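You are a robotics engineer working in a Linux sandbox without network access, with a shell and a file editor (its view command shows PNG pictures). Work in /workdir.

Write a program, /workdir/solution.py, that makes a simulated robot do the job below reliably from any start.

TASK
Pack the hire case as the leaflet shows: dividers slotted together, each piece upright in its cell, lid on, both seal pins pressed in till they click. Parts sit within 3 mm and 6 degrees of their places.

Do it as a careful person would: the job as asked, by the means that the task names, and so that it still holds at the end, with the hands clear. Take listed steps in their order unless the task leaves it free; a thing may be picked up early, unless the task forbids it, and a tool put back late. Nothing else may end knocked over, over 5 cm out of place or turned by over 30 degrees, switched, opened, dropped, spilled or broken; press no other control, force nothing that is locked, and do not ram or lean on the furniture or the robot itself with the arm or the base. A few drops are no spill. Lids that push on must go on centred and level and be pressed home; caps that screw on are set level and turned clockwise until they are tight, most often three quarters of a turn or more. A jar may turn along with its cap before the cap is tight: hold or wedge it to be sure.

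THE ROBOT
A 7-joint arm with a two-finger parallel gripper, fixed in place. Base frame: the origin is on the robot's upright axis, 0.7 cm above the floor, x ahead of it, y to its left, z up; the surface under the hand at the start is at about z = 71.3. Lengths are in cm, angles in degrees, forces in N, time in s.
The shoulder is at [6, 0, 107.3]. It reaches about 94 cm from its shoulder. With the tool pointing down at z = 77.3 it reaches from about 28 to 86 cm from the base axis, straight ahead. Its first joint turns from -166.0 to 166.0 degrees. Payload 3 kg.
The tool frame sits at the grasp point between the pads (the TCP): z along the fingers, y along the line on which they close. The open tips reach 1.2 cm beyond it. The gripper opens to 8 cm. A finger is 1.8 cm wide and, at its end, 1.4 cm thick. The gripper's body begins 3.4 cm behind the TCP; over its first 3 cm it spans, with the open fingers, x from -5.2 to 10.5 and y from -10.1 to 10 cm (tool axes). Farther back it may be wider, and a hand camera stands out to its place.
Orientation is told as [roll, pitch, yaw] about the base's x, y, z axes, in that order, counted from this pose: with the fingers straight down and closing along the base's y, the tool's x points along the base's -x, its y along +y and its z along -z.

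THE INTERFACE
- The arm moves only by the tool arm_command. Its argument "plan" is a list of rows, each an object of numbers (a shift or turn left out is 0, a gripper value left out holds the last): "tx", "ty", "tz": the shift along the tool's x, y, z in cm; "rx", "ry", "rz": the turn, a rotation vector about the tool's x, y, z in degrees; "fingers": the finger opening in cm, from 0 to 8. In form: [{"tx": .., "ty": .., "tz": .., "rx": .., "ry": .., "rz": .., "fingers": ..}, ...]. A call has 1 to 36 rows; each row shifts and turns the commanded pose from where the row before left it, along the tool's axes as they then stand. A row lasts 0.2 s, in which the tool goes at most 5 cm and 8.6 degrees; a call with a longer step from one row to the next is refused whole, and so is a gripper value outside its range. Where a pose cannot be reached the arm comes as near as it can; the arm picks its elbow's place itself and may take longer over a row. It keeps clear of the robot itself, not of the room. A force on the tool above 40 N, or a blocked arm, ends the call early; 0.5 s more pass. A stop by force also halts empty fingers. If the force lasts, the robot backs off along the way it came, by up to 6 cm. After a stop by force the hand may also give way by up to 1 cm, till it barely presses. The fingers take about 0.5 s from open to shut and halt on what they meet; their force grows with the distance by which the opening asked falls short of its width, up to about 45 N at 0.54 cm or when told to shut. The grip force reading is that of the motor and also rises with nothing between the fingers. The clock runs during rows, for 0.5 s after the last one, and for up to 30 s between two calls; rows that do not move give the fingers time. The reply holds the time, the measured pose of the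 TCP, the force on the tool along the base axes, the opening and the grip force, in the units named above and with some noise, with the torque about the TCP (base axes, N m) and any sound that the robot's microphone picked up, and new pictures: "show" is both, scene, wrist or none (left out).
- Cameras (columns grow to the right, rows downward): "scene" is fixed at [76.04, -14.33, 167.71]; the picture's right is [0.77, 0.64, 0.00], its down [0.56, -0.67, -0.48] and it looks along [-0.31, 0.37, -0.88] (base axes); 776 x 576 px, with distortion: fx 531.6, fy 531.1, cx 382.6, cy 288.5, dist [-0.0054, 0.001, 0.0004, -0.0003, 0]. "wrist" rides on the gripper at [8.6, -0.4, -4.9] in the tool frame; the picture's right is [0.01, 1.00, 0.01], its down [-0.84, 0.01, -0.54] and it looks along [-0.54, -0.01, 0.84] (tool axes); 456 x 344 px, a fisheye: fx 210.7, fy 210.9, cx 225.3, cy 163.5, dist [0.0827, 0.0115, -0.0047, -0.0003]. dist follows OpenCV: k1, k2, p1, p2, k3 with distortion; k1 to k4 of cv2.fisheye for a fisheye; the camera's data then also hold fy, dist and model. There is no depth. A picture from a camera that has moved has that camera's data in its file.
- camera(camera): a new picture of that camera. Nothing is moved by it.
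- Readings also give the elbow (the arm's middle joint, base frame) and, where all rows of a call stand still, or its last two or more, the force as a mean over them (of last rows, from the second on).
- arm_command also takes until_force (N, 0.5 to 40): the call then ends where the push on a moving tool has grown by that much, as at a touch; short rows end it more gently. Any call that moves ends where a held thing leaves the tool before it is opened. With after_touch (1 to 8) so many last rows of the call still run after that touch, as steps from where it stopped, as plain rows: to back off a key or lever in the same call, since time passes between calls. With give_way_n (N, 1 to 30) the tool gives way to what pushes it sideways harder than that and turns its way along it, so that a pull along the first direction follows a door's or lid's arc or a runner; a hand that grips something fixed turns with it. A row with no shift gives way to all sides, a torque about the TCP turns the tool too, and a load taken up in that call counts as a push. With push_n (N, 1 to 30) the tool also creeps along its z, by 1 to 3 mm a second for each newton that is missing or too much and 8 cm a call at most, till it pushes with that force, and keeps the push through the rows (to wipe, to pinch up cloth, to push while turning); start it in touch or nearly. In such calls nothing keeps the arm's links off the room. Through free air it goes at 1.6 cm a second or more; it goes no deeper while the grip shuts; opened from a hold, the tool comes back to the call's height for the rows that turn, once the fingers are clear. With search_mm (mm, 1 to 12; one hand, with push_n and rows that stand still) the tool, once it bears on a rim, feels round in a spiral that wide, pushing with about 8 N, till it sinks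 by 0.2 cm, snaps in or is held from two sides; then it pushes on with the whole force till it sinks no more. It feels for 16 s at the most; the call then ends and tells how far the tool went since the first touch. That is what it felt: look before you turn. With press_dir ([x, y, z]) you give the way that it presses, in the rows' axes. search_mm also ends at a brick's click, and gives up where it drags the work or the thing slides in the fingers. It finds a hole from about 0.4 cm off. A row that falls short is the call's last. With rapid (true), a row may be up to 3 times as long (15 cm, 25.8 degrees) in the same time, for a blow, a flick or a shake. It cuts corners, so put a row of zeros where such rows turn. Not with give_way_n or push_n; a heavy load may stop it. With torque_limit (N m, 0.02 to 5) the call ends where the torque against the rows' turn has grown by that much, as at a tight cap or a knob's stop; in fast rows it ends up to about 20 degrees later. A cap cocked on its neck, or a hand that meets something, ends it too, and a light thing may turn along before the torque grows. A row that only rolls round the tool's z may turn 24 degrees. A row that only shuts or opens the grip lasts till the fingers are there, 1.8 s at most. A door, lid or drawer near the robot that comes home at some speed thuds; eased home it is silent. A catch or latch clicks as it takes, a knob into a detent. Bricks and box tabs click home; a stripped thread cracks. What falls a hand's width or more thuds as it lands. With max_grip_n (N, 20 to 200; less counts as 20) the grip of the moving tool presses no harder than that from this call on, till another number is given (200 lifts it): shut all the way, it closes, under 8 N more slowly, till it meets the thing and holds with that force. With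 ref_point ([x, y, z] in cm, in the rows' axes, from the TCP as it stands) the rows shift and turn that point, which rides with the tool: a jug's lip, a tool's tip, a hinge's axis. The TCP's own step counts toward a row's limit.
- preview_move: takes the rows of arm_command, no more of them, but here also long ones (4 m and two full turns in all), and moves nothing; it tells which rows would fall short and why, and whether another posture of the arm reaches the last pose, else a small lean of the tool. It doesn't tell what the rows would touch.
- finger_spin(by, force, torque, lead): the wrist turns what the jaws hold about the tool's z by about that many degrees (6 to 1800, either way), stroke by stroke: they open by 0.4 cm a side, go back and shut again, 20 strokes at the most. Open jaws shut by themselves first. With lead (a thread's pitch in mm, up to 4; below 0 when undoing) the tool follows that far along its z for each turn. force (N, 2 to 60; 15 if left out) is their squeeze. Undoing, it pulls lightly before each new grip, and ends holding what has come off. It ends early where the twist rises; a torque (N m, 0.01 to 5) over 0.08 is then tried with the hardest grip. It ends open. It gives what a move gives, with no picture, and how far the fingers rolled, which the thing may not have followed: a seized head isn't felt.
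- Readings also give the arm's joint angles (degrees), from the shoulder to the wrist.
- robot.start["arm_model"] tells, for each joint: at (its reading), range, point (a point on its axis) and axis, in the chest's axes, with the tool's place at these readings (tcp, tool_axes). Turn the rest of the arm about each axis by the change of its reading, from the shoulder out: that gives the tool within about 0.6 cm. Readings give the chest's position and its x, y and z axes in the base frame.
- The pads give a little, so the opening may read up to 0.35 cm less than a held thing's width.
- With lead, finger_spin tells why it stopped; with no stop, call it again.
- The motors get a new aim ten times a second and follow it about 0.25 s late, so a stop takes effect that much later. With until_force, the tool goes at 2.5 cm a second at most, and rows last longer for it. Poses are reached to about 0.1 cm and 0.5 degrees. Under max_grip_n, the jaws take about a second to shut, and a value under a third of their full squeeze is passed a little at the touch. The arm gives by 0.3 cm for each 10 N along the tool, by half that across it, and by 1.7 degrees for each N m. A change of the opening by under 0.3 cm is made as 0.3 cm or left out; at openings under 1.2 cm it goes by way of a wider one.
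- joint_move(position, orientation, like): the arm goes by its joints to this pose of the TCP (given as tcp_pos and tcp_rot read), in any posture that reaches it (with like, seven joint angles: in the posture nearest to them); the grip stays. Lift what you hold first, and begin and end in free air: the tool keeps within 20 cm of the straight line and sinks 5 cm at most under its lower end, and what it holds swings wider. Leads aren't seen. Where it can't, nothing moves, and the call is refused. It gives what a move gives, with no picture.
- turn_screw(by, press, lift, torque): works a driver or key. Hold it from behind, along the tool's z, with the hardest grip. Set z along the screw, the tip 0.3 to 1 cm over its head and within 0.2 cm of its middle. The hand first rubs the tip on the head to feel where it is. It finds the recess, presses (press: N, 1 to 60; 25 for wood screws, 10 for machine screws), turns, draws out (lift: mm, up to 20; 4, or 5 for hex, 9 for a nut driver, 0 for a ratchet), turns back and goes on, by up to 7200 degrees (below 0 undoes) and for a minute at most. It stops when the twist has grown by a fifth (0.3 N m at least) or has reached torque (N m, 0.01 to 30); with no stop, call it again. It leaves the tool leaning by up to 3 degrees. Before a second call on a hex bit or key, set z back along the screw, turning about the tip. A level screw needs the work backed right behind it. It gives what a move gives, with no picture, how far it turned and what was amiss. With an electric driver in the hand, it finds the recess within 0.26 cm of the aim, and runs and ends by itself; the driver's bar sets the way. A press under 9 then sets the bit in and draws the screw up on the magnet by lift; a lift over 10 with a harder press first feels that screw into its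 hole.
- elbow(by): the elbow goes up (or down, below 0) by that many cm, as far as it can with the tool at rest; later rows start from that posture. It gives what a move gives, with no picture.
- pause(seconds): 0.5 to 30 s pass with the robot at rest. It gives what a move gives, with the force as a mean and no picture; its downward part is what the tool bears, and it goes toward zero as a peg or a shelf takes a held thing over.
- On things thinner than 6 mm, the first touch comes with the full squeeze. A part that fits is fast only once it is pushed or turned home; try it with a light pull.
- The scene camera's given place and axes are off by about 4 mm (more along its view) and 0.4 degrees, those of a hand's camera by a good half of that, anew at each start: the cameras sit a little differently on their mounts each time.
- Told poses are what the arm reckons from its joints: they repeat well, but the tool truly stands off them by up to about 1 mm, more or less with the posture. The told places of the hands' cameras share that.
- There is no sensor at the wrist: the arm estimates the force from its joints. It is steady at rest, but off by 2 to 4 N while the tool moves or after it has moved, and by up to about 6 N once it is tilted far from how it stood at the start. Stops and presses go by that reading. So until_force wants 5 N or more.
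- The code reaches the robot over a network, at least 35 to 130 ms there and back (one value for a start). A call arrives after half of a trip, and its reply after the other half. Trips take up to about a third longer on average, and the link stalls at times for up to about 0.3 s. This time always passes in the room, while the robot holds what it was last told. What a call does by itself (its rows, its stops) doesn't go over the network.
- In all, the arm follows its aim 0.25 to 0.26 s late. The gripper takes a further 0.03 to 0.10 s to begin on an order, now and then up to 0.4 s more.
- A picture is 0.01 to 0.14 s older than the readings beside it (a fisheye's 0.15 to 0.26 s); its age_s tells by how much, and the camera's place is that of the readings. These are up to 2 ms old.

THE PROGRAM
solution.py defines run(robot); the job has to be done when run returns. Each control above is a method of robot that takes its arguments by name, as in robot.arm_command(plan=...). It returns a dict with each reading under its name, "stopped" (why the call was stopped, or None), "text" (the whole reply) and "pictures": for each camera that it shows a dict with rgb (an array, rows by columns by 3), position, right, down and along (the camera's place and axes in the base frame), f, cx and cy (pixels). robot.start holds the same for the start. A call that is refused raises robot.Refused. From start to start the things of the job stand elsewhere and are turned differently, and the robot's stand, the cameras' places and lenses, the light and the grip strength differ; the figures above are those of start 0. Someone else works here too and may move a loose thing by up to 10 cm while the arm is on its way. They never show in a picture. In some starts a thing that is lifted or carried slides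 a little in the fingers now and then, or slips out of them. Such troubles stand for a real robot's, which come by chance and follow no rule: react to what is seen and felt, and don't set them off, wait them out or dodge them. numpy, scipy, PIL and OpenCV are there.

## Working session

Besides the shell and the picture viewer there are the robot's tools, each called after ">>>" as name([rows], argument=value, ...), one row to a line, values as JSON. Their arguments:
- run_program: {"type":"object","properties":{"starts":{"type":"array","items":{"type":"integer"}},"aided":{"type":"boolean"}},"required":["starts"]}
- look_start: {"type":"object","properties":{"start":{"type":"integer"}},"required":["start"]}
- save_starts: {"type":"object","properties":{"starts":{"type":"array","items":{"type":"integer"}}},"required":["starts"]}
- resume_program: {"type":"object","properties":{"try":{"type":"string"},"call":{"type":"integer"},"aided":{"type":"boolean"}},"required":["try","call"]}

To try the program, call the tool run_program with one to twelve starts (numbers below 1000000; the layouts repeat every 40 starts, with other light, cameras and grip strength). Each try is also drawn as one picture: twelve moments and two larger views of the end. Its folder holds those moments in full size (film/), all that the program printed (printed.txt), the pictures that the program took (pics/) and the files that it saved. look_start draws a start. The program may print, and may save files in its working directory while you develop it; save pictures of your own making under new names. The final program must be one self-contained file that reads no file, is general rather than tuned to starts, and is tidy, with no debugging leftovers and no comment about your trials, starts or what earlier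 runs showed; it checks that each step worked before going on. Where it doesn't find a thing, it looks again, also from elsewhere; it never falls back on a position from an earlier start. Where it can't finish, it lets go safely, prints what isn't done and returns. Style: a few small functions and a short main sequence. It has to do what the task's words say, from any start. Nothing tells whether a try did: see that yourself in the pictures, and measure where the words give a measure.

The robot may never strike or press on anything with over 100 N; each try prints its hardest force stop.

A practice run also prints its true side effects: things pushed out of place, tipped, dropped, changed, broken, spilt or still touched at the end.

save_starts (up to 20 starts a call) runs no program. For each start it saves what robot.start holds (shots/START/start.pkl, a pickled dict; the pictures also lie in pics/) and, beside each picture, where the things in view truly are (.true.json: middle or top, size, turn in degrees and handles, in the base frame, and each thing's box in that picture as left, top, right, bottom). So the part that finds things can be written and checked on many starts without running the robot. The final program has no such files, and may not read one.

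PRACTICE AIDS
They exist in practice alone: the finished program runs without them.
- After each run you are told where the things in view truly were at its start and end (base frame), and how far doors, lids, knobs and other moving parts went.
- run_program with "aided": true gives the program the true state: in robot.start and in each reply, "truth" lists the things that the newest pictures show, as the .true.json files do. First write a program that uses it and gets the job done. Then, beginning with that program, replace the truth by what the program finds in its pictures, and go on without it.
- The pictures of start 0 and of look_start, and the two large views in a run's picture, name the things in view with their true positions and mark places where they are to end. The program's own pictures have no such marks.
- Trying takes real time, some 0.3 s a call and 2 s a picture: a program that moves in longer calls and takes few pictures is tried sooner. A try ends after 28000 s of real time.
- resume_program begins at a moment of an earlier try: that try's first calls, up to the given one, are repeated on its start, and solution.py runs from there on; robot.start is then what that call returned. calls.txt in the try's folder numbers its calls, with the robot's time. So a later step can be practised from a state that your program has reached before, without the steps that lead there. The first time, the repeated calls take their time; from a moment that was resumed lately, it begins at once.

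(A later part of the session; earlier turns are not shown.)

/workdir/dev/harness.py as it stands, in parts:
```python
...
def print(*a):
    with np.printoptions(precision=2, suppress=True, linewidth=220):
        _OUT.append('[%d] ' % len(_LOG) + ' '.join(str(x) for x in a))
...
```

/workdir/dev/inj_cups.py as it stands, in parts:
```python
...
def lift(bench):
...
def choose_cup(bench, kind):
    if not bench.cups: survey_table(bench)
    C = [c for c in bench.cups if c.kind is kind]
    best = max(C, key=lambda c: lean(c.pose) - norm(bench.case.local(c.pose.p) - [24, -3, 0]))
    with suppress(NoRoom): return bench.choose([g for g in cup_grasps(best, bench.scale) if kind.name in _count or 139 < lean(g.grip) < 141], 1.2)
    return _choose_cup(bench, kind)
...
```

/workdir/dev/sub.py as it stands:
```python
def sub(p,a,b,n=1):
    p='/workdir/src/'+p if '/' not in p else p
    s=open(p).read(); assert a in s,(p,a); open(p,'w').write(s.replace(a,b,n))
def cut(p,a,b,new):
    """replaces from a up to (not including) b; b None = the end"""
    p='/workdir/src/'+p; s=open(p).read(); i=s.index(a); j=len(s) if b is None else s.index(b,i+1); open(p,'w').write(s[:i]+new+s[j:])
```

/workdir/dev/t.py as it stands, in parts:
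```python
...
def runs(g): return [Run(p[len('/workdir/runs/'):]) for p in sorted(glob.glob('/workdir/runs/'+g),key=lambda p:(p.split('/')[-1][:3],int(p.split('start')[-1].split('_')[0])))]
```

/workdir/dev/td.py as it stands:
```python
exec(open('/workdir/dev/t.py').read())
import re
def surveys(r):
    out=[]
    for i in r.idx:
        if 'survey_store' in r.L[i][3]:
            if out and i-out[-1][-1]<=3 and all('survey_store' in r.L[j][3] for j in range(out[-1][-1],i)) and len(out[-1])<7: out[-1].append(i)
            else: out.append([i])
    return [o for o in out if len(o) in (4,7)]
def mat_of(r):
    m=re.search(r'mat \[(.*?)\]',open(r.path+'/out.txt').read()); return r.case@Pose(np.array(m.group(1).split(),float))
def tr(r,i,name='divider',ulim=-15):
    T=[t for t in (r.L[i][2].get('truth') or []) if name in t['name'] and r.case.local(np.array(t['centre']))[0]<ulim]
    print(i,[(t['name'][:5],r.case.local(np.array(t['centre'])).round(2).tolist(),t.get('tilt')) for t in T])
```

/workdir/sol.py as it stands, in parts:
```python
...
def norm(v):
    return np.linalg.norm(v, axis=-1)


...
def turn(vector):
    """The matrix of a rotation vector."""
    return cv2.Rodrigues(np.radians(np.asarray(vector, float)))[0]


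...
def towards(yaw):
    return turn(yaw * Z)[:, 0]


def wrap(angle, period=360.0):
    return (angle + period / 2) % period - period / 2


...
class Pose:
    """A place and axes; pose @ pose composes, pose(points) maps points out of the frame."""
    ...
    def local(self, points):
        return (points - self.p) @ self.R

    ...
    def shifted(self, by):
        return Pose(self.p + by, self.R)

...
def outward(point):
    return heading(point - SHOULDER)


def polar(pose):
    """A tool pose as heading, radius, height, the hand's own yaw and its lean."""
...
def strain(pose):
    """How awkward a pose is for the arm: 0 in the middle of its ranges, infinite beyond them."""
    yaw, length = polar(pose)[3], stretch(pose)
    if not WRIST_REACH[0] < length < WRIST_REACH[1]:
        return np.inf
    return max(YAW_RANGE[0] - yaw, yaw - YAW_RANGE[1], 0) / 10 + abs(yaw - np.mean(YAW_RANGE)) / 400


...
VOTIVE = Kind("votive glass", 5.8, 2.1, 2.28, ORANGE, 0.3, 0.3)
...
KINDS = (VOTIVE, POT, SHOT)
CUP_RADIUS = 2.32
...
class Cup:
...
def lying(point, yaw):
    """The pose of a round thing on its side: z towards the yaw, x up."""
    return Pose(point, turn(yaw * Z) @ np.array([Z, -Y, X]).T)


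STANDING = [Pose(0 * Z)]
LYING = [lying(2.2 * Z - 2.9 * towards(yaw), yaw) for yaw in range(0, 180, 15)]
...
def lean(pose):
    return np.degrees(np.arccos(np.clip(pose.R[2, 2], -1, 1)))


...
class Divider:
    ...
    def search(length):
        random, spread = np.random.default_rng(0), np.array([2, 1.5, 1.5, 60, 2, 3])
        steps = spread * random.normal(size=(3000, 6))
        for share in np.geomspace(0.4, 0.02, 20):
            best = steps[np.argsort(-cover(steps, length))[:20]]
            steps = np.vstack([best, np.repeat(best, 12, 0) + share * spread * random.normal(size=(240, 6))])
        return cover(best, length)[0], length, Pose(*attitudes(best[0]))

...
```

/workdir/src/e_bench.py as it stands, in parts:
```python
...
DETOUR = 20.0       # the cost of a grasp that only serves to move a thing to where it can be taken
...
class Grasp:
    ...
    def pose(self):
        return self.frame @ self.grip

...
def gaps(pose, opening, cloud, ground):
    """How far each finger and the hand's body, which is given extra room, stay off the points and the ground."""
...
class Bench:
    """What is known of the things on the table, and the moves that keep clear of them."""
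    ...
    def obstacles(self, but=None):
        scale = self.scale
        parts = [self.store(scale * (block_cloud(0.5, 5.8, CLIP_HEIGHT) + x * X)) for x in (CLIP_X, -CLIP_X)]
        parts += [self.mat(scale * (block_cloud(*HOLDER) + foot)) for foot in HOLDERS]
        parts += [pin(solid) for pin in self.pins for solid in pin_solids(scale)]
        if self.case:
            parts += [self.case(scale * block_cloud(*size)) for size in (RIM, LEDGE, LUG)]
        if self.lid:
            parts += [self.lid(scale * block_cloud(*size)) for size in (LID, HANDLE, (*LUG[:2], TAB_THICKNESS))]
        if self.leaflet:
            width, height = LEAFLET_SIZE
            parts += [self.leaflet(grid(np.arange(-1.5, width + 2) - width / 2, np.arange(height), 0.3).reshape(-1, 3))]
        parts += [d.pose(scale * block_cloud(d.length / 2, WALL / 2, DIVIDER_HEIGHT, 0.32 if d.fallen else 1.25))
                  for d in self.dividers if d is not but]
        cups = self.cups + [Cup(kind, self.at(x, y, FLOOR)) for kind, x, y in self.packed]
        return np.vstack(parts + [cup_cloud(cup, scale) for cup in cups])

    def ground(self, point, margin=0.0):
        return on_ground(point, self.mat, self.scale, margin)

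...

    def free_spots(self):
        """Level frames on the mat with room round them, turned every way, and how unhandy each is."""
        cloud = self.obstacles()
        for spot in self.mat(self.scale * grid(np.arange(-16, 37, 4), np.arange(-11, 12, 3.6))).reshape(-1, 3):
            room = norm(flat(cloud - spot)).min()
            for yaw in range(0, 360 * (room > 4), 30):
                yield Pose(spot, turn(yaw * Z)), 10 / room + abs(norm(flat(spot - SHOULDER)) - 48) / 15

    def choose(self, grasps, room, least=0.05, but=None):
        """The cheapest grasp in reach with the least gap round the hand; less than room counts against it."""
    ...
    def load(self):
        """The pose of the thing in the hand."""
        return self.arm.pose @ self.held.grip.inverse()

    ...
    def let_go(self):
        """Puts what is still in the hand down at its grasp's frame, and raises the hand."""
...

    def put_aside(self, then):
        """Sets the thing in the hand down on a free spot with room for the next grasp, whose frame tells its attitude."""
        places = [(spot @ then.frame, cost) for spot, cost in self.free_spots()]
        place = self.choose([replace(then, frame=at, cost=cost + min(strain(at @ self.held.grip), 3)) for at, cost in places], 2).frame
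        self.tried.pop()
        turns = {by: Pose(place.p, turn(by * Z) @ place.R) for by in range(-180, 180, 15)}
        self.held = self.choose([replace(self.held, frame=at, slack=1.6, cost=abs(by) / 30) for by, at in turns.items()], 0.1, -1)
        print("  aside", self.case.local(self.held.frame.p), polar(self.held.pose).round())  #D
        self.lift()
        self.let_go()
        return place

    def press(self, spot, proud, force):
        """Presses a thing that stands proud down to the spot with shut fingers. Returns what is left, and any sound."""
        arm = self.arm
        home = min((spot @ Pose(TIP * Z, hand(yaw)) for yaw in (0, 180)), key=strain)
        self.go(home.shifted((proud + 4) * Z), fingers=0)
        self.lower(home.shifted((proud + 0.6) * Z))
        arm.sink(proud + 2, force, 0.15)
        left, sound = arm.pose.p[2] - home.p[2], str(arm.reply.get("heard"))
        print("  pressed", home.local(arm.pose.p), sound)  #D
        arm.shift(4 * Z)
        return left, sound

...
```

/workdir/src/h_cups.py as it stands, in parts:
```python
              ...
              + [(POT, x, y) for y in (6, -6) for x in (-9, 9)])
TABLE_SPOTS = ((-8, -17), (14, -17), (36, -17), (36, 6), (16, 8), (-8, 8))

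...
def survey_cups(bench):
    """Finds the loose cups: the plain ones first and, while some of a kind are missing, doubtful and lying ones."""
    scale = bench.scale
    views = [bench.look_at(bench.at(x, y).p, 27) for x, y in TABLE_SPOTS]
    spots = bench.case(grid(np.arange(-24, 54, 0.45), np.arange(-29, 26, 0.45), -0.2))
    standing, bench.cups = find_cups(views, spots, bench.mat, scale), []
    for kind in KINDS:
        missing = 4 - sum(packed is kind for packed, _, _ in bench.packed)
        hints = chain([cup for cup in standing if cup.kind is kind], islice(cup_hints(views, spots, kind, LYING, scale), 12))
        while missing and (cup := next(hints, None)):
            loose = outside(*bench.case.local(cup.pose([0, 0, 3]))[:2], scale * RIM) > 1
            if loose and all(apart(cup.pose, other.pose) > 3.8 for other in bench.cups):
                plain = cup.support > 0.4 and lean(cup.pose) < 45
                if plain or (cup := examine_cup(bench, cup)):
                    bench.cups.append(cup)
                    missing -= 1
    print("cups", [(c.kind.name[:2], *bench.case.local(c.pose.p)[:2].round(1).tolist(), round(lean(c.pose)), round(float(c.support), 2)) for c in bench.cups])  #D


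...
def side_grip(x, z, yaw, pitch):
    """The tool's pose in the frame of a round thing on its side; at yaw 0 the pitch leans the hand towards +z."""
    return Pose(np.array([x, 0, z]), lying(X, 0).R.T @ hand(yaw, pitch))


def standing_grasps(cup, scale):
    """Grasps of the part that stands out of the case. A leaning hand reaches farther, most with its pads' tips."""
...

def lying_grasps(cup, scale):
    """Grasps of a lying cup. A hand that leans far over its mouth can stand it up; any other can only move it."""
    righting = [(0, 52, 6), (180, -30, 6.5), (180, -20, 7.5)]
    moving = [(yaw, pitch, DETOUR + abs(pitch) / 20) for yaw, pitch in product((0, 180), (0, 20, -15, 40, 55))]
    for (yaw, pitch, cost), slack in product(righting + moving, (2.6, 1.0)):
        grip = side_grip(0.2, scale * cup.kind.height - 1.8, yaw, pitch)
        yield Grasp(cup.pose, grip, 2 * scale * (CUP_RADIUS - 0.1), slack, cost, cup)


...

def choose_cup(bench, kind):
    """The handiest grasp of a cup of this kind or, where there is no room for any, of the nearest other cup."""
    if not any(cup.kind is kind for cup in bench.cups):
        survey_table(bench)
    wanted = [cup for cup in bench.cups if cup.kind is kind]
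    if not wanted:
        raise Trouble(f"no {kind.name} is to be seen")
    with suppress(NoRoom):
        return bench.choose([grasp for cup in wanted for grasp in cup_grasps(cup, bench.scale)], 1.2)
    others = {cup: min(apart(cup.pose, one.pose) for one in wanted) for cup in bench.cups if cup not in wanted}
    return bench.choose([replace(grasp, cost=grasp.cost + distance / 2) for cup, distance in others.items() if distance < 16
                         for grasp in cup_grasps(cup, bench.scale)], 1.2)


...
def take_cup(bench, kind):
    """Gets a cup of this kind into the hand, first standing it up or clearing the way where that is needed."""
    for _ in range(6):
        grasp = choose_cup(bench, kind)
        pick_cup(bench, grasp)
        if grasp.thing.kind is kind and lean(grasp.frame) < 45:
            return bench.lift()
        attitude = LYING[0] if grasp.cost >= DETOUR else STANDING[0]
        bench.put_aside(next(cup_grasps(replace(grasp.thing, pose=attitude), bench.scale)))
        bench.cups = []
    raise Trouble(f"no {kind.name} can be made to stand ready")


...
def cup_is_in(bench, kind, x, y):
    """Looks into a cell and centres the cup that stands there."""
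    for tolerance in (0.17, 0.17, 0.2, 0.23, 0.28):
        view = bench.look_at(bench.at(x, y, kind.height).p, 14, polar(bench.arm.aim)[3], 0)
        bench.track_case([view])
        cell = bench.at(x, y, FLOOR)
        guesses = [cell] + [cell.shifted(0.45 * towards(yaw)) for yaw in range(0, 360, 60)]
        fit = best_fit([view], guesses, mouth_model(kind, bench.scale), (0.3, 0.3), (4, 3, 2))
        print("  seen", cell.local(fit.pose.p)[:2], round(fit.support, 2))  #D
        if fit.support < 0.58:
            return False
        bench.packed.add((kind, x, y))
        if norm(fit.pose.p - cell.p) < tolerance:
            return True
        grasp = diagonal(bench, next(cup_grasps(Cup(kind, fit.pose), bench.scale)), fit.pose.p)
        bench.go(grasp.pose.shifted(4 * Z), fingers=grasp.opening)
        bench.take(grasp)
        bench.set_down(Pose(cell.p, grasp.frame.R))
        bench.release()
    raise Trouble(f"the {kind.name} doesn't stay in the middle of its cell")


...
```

View /tmp/a.png

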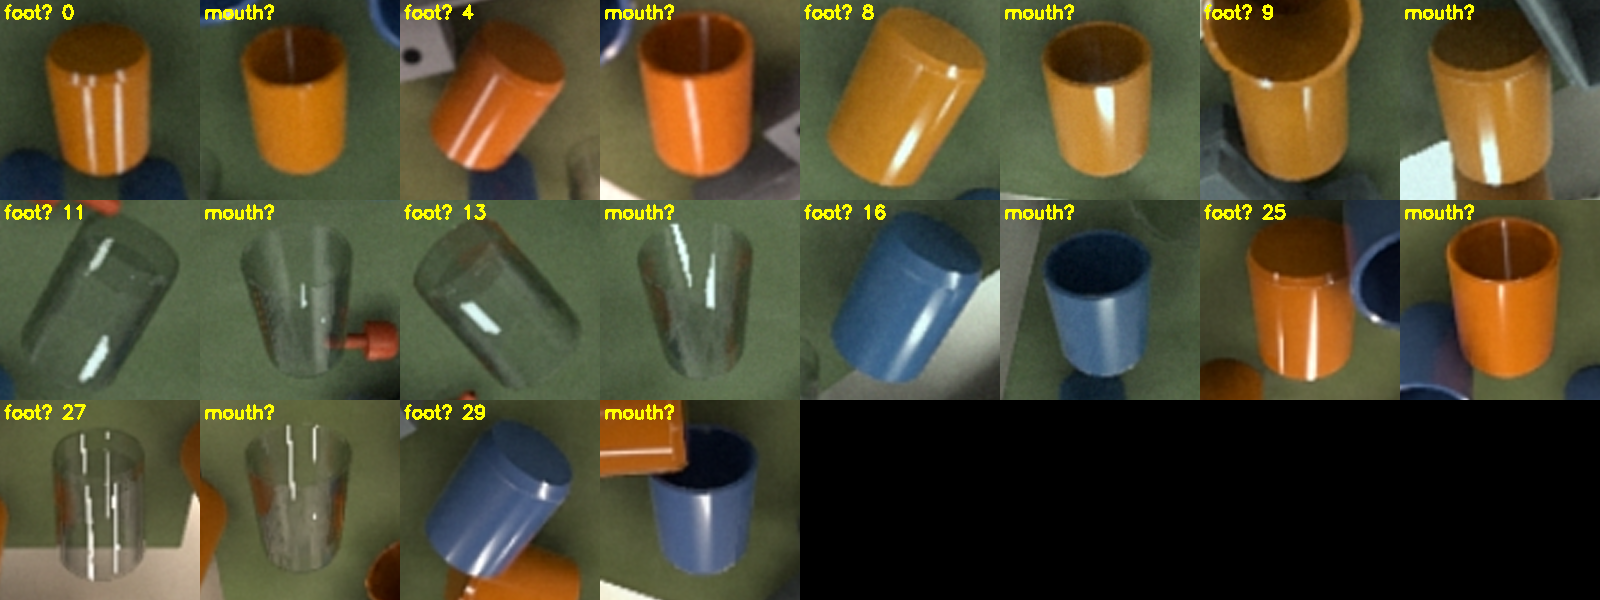

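```bash
cd /workdir && cat > /tmp/e.py <<'E'
exec(open('/workdir/dev/sub.py').read())
sub('e_bench.py','np.arange(-16, 37, 4)','np.arange(-28, 37, 4)')
cut('e_bench.py','    def put_aside','    def press','''    def put_aside(self, then):
        """Sets the thing in the hand down on a free spot with room for the next grasp, whose frame tells its attitude."""
        def hindrance(pose):
            return min(strain(pose), 3) + 10 * (gaps(pose, held.opening, cloud, self.mat.p[2])[2] < 0.1)

        held, cloud = replace(self.held, slack=1.6), self.obstacles()
        places = [(spot @ then.frame, cost) for spot, cost in self.free_spots(cloud)]
        place = self.choose([replace(then, frame=at, cost=cost + hindrance(at @ held.grip)) for at, cost in places], 2).frame
        self.tried.pop()
        turns = {by: Pose(place.p, turn(by * Z) @ place.R) for by in range(-180, 180, 15)}
        self.held = self.choose([replace(held, frame=at, cost=abs(by) / 30) for by, at in turns.items()], 0.1, -1)
        print("  aside", self.case.local(self.held.frame.p), polar(self.held.pose).round())  #D
        self.lift()
        self.let_go()
        return place

''')
sub('e_bench.py','''    def free_spots(self):
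        """Level frames on the mat with room round them, turned every way, and how unhandy each is."""
        cloud = self.obstacles()
''','''    def free_spots(self, cloud):
        """Level frames on the mat with room round them, turned every way, and how unhandy each is."""
''')
sub('h_cups.py','TABLE_SPOTS = ((-8, -17),','TABLE_SPOTS = ((-30, -15), (-8, -17),')
sub('h_cups.py','np.arange(-24, 54, 0.45)','np.arange(-40, 54, 0.45)')
cut('h_cups.py','def lying_grasps','def choose_cup','''def lying_grasps(cup, scale, in_the_open):
    """Grasps of a lying cup. A hand that leans far over its mouth can stand it up; any other can only move it."""
    righting = [(0, 52, 6), (180, -30, 6.5), (180, -20, 7.5)] * int(in_the_open)
    moving = [(yaw, pitch, DETOUR + abs(pitch) / 20) for yaw, pitch in product((0, 180), (0, 20, -15, 40, 55))]
    for (yaw, pitch, cost), slack in product(righting + moving, (2.6, 1.0)):
        grip = side_grip(0.2, scale * cup.kind.height - 1.8, yaw, pitch)
        yield Grasp(cup.pose, grip, 2 * scale * (CUP_RADIUS - 0.1), slack, cost, cup)


def cup_grasps(bench, cup):
    """Which end of a lying cup is its foot is sure only where nothing hides that end."""
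    if lean(cup.pose) < 45:
        return standing_grasps(cup, bench.scale)
    cloud = bench.obstacles(but=cup)
    return lying_grasps(cup, bench.scale, norm(cloud - cup.pose([0, 0, -1.5]) - 2 * Z).min() > 2)


''')
s=open('/workdir/src/h_cups.py').read()
import re
s=s.replace('cup_grasps(cup, bench.scale)','cup_grasps(bench, cup)').replace('cup_grasps(replace(grasp.thing, pose=attitude), bench.scale)','cup_grasps(bench, replace(grasp.thing, pose=attitude))').replace('cup_grasps(Cup(kind, fit.pose), bench.scale)','cup_grasps(bench, Cup(kind, fit.pose))')
open('/workdir/src/h_cups.py','w').write(s)
sub('e_bench.py','for cup in cups])','for cup in cups if cup is not but])')
sub('/workdir/dev/inj_cups.py','cup_grasps(best, bench.scale)','cup_grasps(bench, best)')
E
python3 /tmp/e.py; dev/mk.sh dev/inj_cups.py dev/harness.py
cat > dev/fake.py <<'E'
exec(open('/workdir/dev/td.py').read())
class _R: pass
def fake_bench(r,n=0):
    rb=_R(); rb.start=r.L[0][2]; b=Bench(rb); b.scale=r.scale; b.case=r.case; txt=open(r.path+'/out.txt').read()
    b.mat=mat_of(r)
    if os.path.exists(r.path+'/cal2.pkl'):
        a=pickle.load(open(r.path+'/cal2.pkl','rb')); b.mat=Pose(*a[:2]); b.leaflet=Pose(*a[2:])
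    m=re.search(r'store \[(.*?)\]',txt); b.lid=r.case@Pose(np.array(m.group(1).split(),float))
    C=eval(re.findall(r'\] cups (.*)',txt)[n])
    b.cups=[Cup([k for k in KINDS if k.name[:2]==c[0]][0],Pose(b.ground(r.case([c[1],c[2],0])))) for c in C]
    b.arm.can_follow=lambda p:True; b.lift=b.let_go=lambda:None
    return b
E
cat > /tmp/a.py <<'E'
exec(open('/workdir/dev/fake.py').read())
for r in runs('029*')+runs('027*'):
    b=fake_bench(r); print(r.path)
    for yaw in (0,120,240):
        c=b.cups.pop(0); c=Cup(c.kind,lying(c.pose.p+2.2*Z-2.9*towards(yaw),yaw)); t=time.time()
        try:
            for k in range(4):
                b.cups.append(c); g=b.choose(list(cup_grasps(b,c)),1.2); b.cups.remove(c); b.held=g
                att=LYING[0] if g.cost>=DETOUR else STANDING[0]
                b.put_aside(next(cup_grasps(b,replace(c,pose=att)))); c=Cup(c.kind,b.held.frame)
                if g.cost<DETOUR: break
            print('steps',k+1,round(time.time()-t))
        except NoRoom: print('NOROOM',k,b.held is None)
        b.tried.clear(); b.held=None
E
python3 /tmp/a.py | grep -v aside | tr '\n' ';'
```

```text
/workdir/runs/029_start5;NOROOM 0 False;NOROOM 0 True;NOROOM 0 False;/workdir/runs/029_start16;NOROOM 0 False;steps 2 2;steps 2 1;/workdir/runs/029_start25;steps 2 2;NOROOM 0 True;NOROOM 0 True;/workdir/runs/029_start30;steps 2 1;NOROOM 0 True;steps 2 1;/workdir/runs/027_start1;steps 2 1;steps 2 1;steps 1 1;/workdir/runs/027_start2;steps 2 1;steps 1 1;steps 1 1;/workdir/runs/027_start7;steps 2 1;steps 2 1;steps 3 2;/workdir/runs/027_start17;NOROOM 0 True;steps 2 1;steps 1 0;
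```

```bash
cd /workdir && cat > /tmp/a.py <<'E'
exec(open('/workdir/dev/fake.py').read())
r=Run('029_start5'); b=fake_bench(r); print(b.scale)
cloud=b.obstacles()
c=Cup(VOTIVE,LYING[0]); 
for g in list(cup_grasps(b,c))[::2]:
    print(g.cost, gaps(g.pose.shifted([50,0,72]),g.opening,np.zeros((1,3)),72))
print(sorted({tuple(b.case.local(s.p)[:2].round()) for s,c in b.free_spots(cloud)}))
E
python3 /tmp/a.py | sed 's/np.float64//g'
```

```text
1.0030846362981234
6 [3.808 3.808 5.154]
6.5 [3.643 3.643 4.167]
7.5 [3.858 3.858 8.7  ]
20.0 [4.8 4.8 8.7]
21.0 [3.858 3.858 8.7  ]
20.75 [4.032 4.032 8.7  ]
22.0 [3.609 3.609 8.7  ]
22.75 [3.898 3.898 3.635]
20.0 [4.8 4.8 8.7]
21.0 [3.858 3.858 8.7  ]
20.75 [4.032 4.032 8.7  ]
22.0 [3.609 3.609 6.601]
22.75 [3.898 3.898 1.064]
[((-31.0), (-15.0)), ((-31.0), (-12.0)), ((-19.0), (-15.0)), ((-19.0), (-12.0)), ((-15.0), (-15.0)), ((17.0), (-15.0)), ((17.0), (-12.0)), ((17.0), (-8.0)), ((21.0), (-15.0)), ((21.0), (-12.0)), ((21.0), (-8.0)), ((21.0), (-5.0)), ((25.0), (-12.0))]
```

```bash
cd /workdir && cat > /tmp/a.py <<'E'
exec(open('/workdir/dev/fake.py').read())
import traceback
r=Run('029_start5'); b=fake_bench(r); 
print([(c.kind.name[:2],b.case.local(c.pose.p)[:2].round()) for c in b.cups])
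yaw=0
c=b.cups.pop(0); c=Cup(c.kind,lying(c.pose.p+2.2*Z-2.9*towards(yaw),yaw))
b.cups.append(c); g=b.choose(list(cup_grasps(b,c)),1.2); b.cups.remove(c); b.held=g; print(g.cost,polar(g.pose))
cloud=b.obstacles(); then=next(cup_grasps(b,replace(c,pose=LYING[0])))
for s,cost in list(b.free_spots(cloud))[:12]:
    at=s@then.frame; P=at@then.grip; H=at@g.grip
    print(b.case.local(s.p),round(wrap(s.yaw-outward(s.p))),round(strain(P),1),gaps(P,then.opening,cloud,b.mat.p[2]),round(strain(H),1),gaps(H,6,cloud,b.mat.p[2]))
try: b.put_aside(then)
except NoRoom: traceback.print_exc()
E
python3 /tmp/a.py 2>&1| sed 's/np.float64//g; s/array//g' | cut -c1-400
```

```text
Traceback (most recent call last):
  File "/tmp/a.py", line 12, in <module>
    try: b.put_aside(then)
         ~~~~~~~~~~~^^^^^^
  File "/workdir/sol.py", line 1299, in put_aside
    place = self.choose([replace(then, frame=at, cost=cost + hindrance(at @ held.grip)) for at, cost in places], 2).frame
            ~~~~~~~~~~~^^^^^^^^^^^^^^^^^^^^^^^^^^^^^^^^^^^^^^^^^^^^^^^^^^^^^^^^^^^^^^^^^^^^^^^^^^^^^^^^^^^^^^^^^^^^
  File "/workdir/sol.py", line 1209, in choose
    raise NoRoom("the hand has no room")
sol.NoRoom: the hand has no room
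[('vo', ([27., 11.])), ('vo', ([ -6., -21.])), ('vo', ([29., -4.])), ('vo', ([39., 12.])), ('sa', ([ 40., -15.])), ('sa', ([ 28., -18.])), ('sa', ([36.,  1.])), ('sa', ([36., -7.])), ('sh', ([42., -0.])), ('sh', ([19., 12.])), ('sh', ([20.,  2.])), ('sh', ([ 11., -20.]))]
20.0 [ 27.724  78.389  74.97  -27.724   0.     -0.   ]
[-30.993 -15.395   0.   ] -82 0.3 [ 1.329  0.748 -0.901] 0.3 [2.417 2.938 2.078]
[-30.993 -15.395   0.   ] -52 0.2 [ 1.123  1.48  -1.902] 0.2 [2.143 1.969 3.134]
[-30.993 -15.395   0.   ] -22 0.2 [ 2.152  0.801 -1.868] 0.2 [2.707 1.378 3.406]
[-30.993 -15.395   0.   ] 8 0.1 [ 0.802  0.988 -1.035] 0.1 [3.03  1.563 2.078]
[-30.993 -15.395   0.   ] 38 0.0 [ 1.198  1.888 -0.727] 0.0 [2.511 2.961 2.078]
[-30.993 -15.395   0.   ] 68 0.1 [ 1.986  3.468 -0.391] 0.1 [3.051 4.8   2.078]
[-30.993 -15.395   0.   ] 98 0.1 [ 0.974  3.413 -0.241] 0.1 [1.617 3.998 2.119]
[-30.993 -15.395   0.   ] 128 0.2 [ 0.744  2.268 -0.595] 0.2 [1.334 2.763 3.578]
[-30.993 -15.395   0.   ] 158 0.3 [ 1.428  1.143 -1.939] 0.3 [1.9   2.182 3.578]
[-30.993 -15.395   0.   ] -172 0.7 [ 2.543  1.286 -0.165] 0.7 [3.107 2.353 2.184]
[-30.993 -15.395   0.   ] -142 3.9 [ 3.808  2.38  -0.23 ] 3.9 [4.8   3.113 2.078]
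[-30.993 -15.395   0.   ] -112 1.9 [ 2.516  1.318 -0.745] 1.9 [3.914 2.533 2.078]
```

```bash
cd /workdir && cat >> /tmp/a.py <<'E'
print()
for s,cost in list(b.free_spots(cloud))[:12]:
    at=s@then.frame; P=at@then.grip
    G=np.array([gaps(P,then.opening,q[None],0)[2] for q in cloud[::2]]); q=cloud[::2][G.argmin()]
    print(round(wrap(s.yaw-b.case.yaw)),b.case.local(P.p),b.case.R.T@P.R[:,2],b.case.local(q),P.local(q))
E
python3 /tmp/a.py 2>/dev/null | tail -12
```

```text
44 [-30.187 -14.621   2.4  ] [-0.569 -0.546 -0.616] [-24.903  -6.92    3.622] [-4.667  1.899 -7.958]
74 [-30.682 -14.321   2.4  ] [-0.22  -0.757 -0.616] [-28.436  -6.92    3.622] [-3.799 -0.094 -6.847]
104 [-31.26  -14.309   2.4  ] [ 0.188 -0.765 -0.616] [-33.146  -6.92    3.622] [-3.732  0.067 -6.761]
134 [-31.767 -14.588   2.4  ] [ 0.546 -0.569 -0.616] [-36.679  -6.92    3.622] [-4.537 -1.765 -7.792]
164 [-32.067 -15.083   2.4  ] [ 0.757 -0.22  -0.616] [-34.323  -6.92    3.622] [-1.773 -7.211 -4.253]
-166 [-32.079 -15.661   2.4  ] [ 0.765  0.188 -0.616] [-39.034  -6.92    3.622] [ -1.911 -10.149  -4.429]
-136 [-31.8   -16.168   2.4  ] [ 0.569  0.546 -0.616] [-38.12  -20.101   1.304] [-5.348 -1.538 -5.065]
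-106 [-31.305 -16.468   2.4  ] [ 0.22   0.757 -0.616] [-38.119 -18.937   1.304] [-3.493 -5.856 -2.691]
-76 [-30.726 -16.48    2.4  ] [-0.188  0.765 -0.616] [-24.076 -18.953   1.304] [-3.32   5.868 -2.469]
-46 [-30.219 -16.201   2.4  ] [-0.546  0.569 -0.616] [-24.077 -20.117   1.304] [-5.221  1.721 -4.903]
-16 [-29.92  -15.706   2.4  ] [-0.757  0.22  -0.616] [-23.072 -18.372   1.304] [-5.37  -0.652 -5.093]
14 [-29.908 -15.128   2.4  ] [-0.765 -0.188 -0.616] [-27.258  -6.92    3.622] [-1.828  7.338 -4.324]
```

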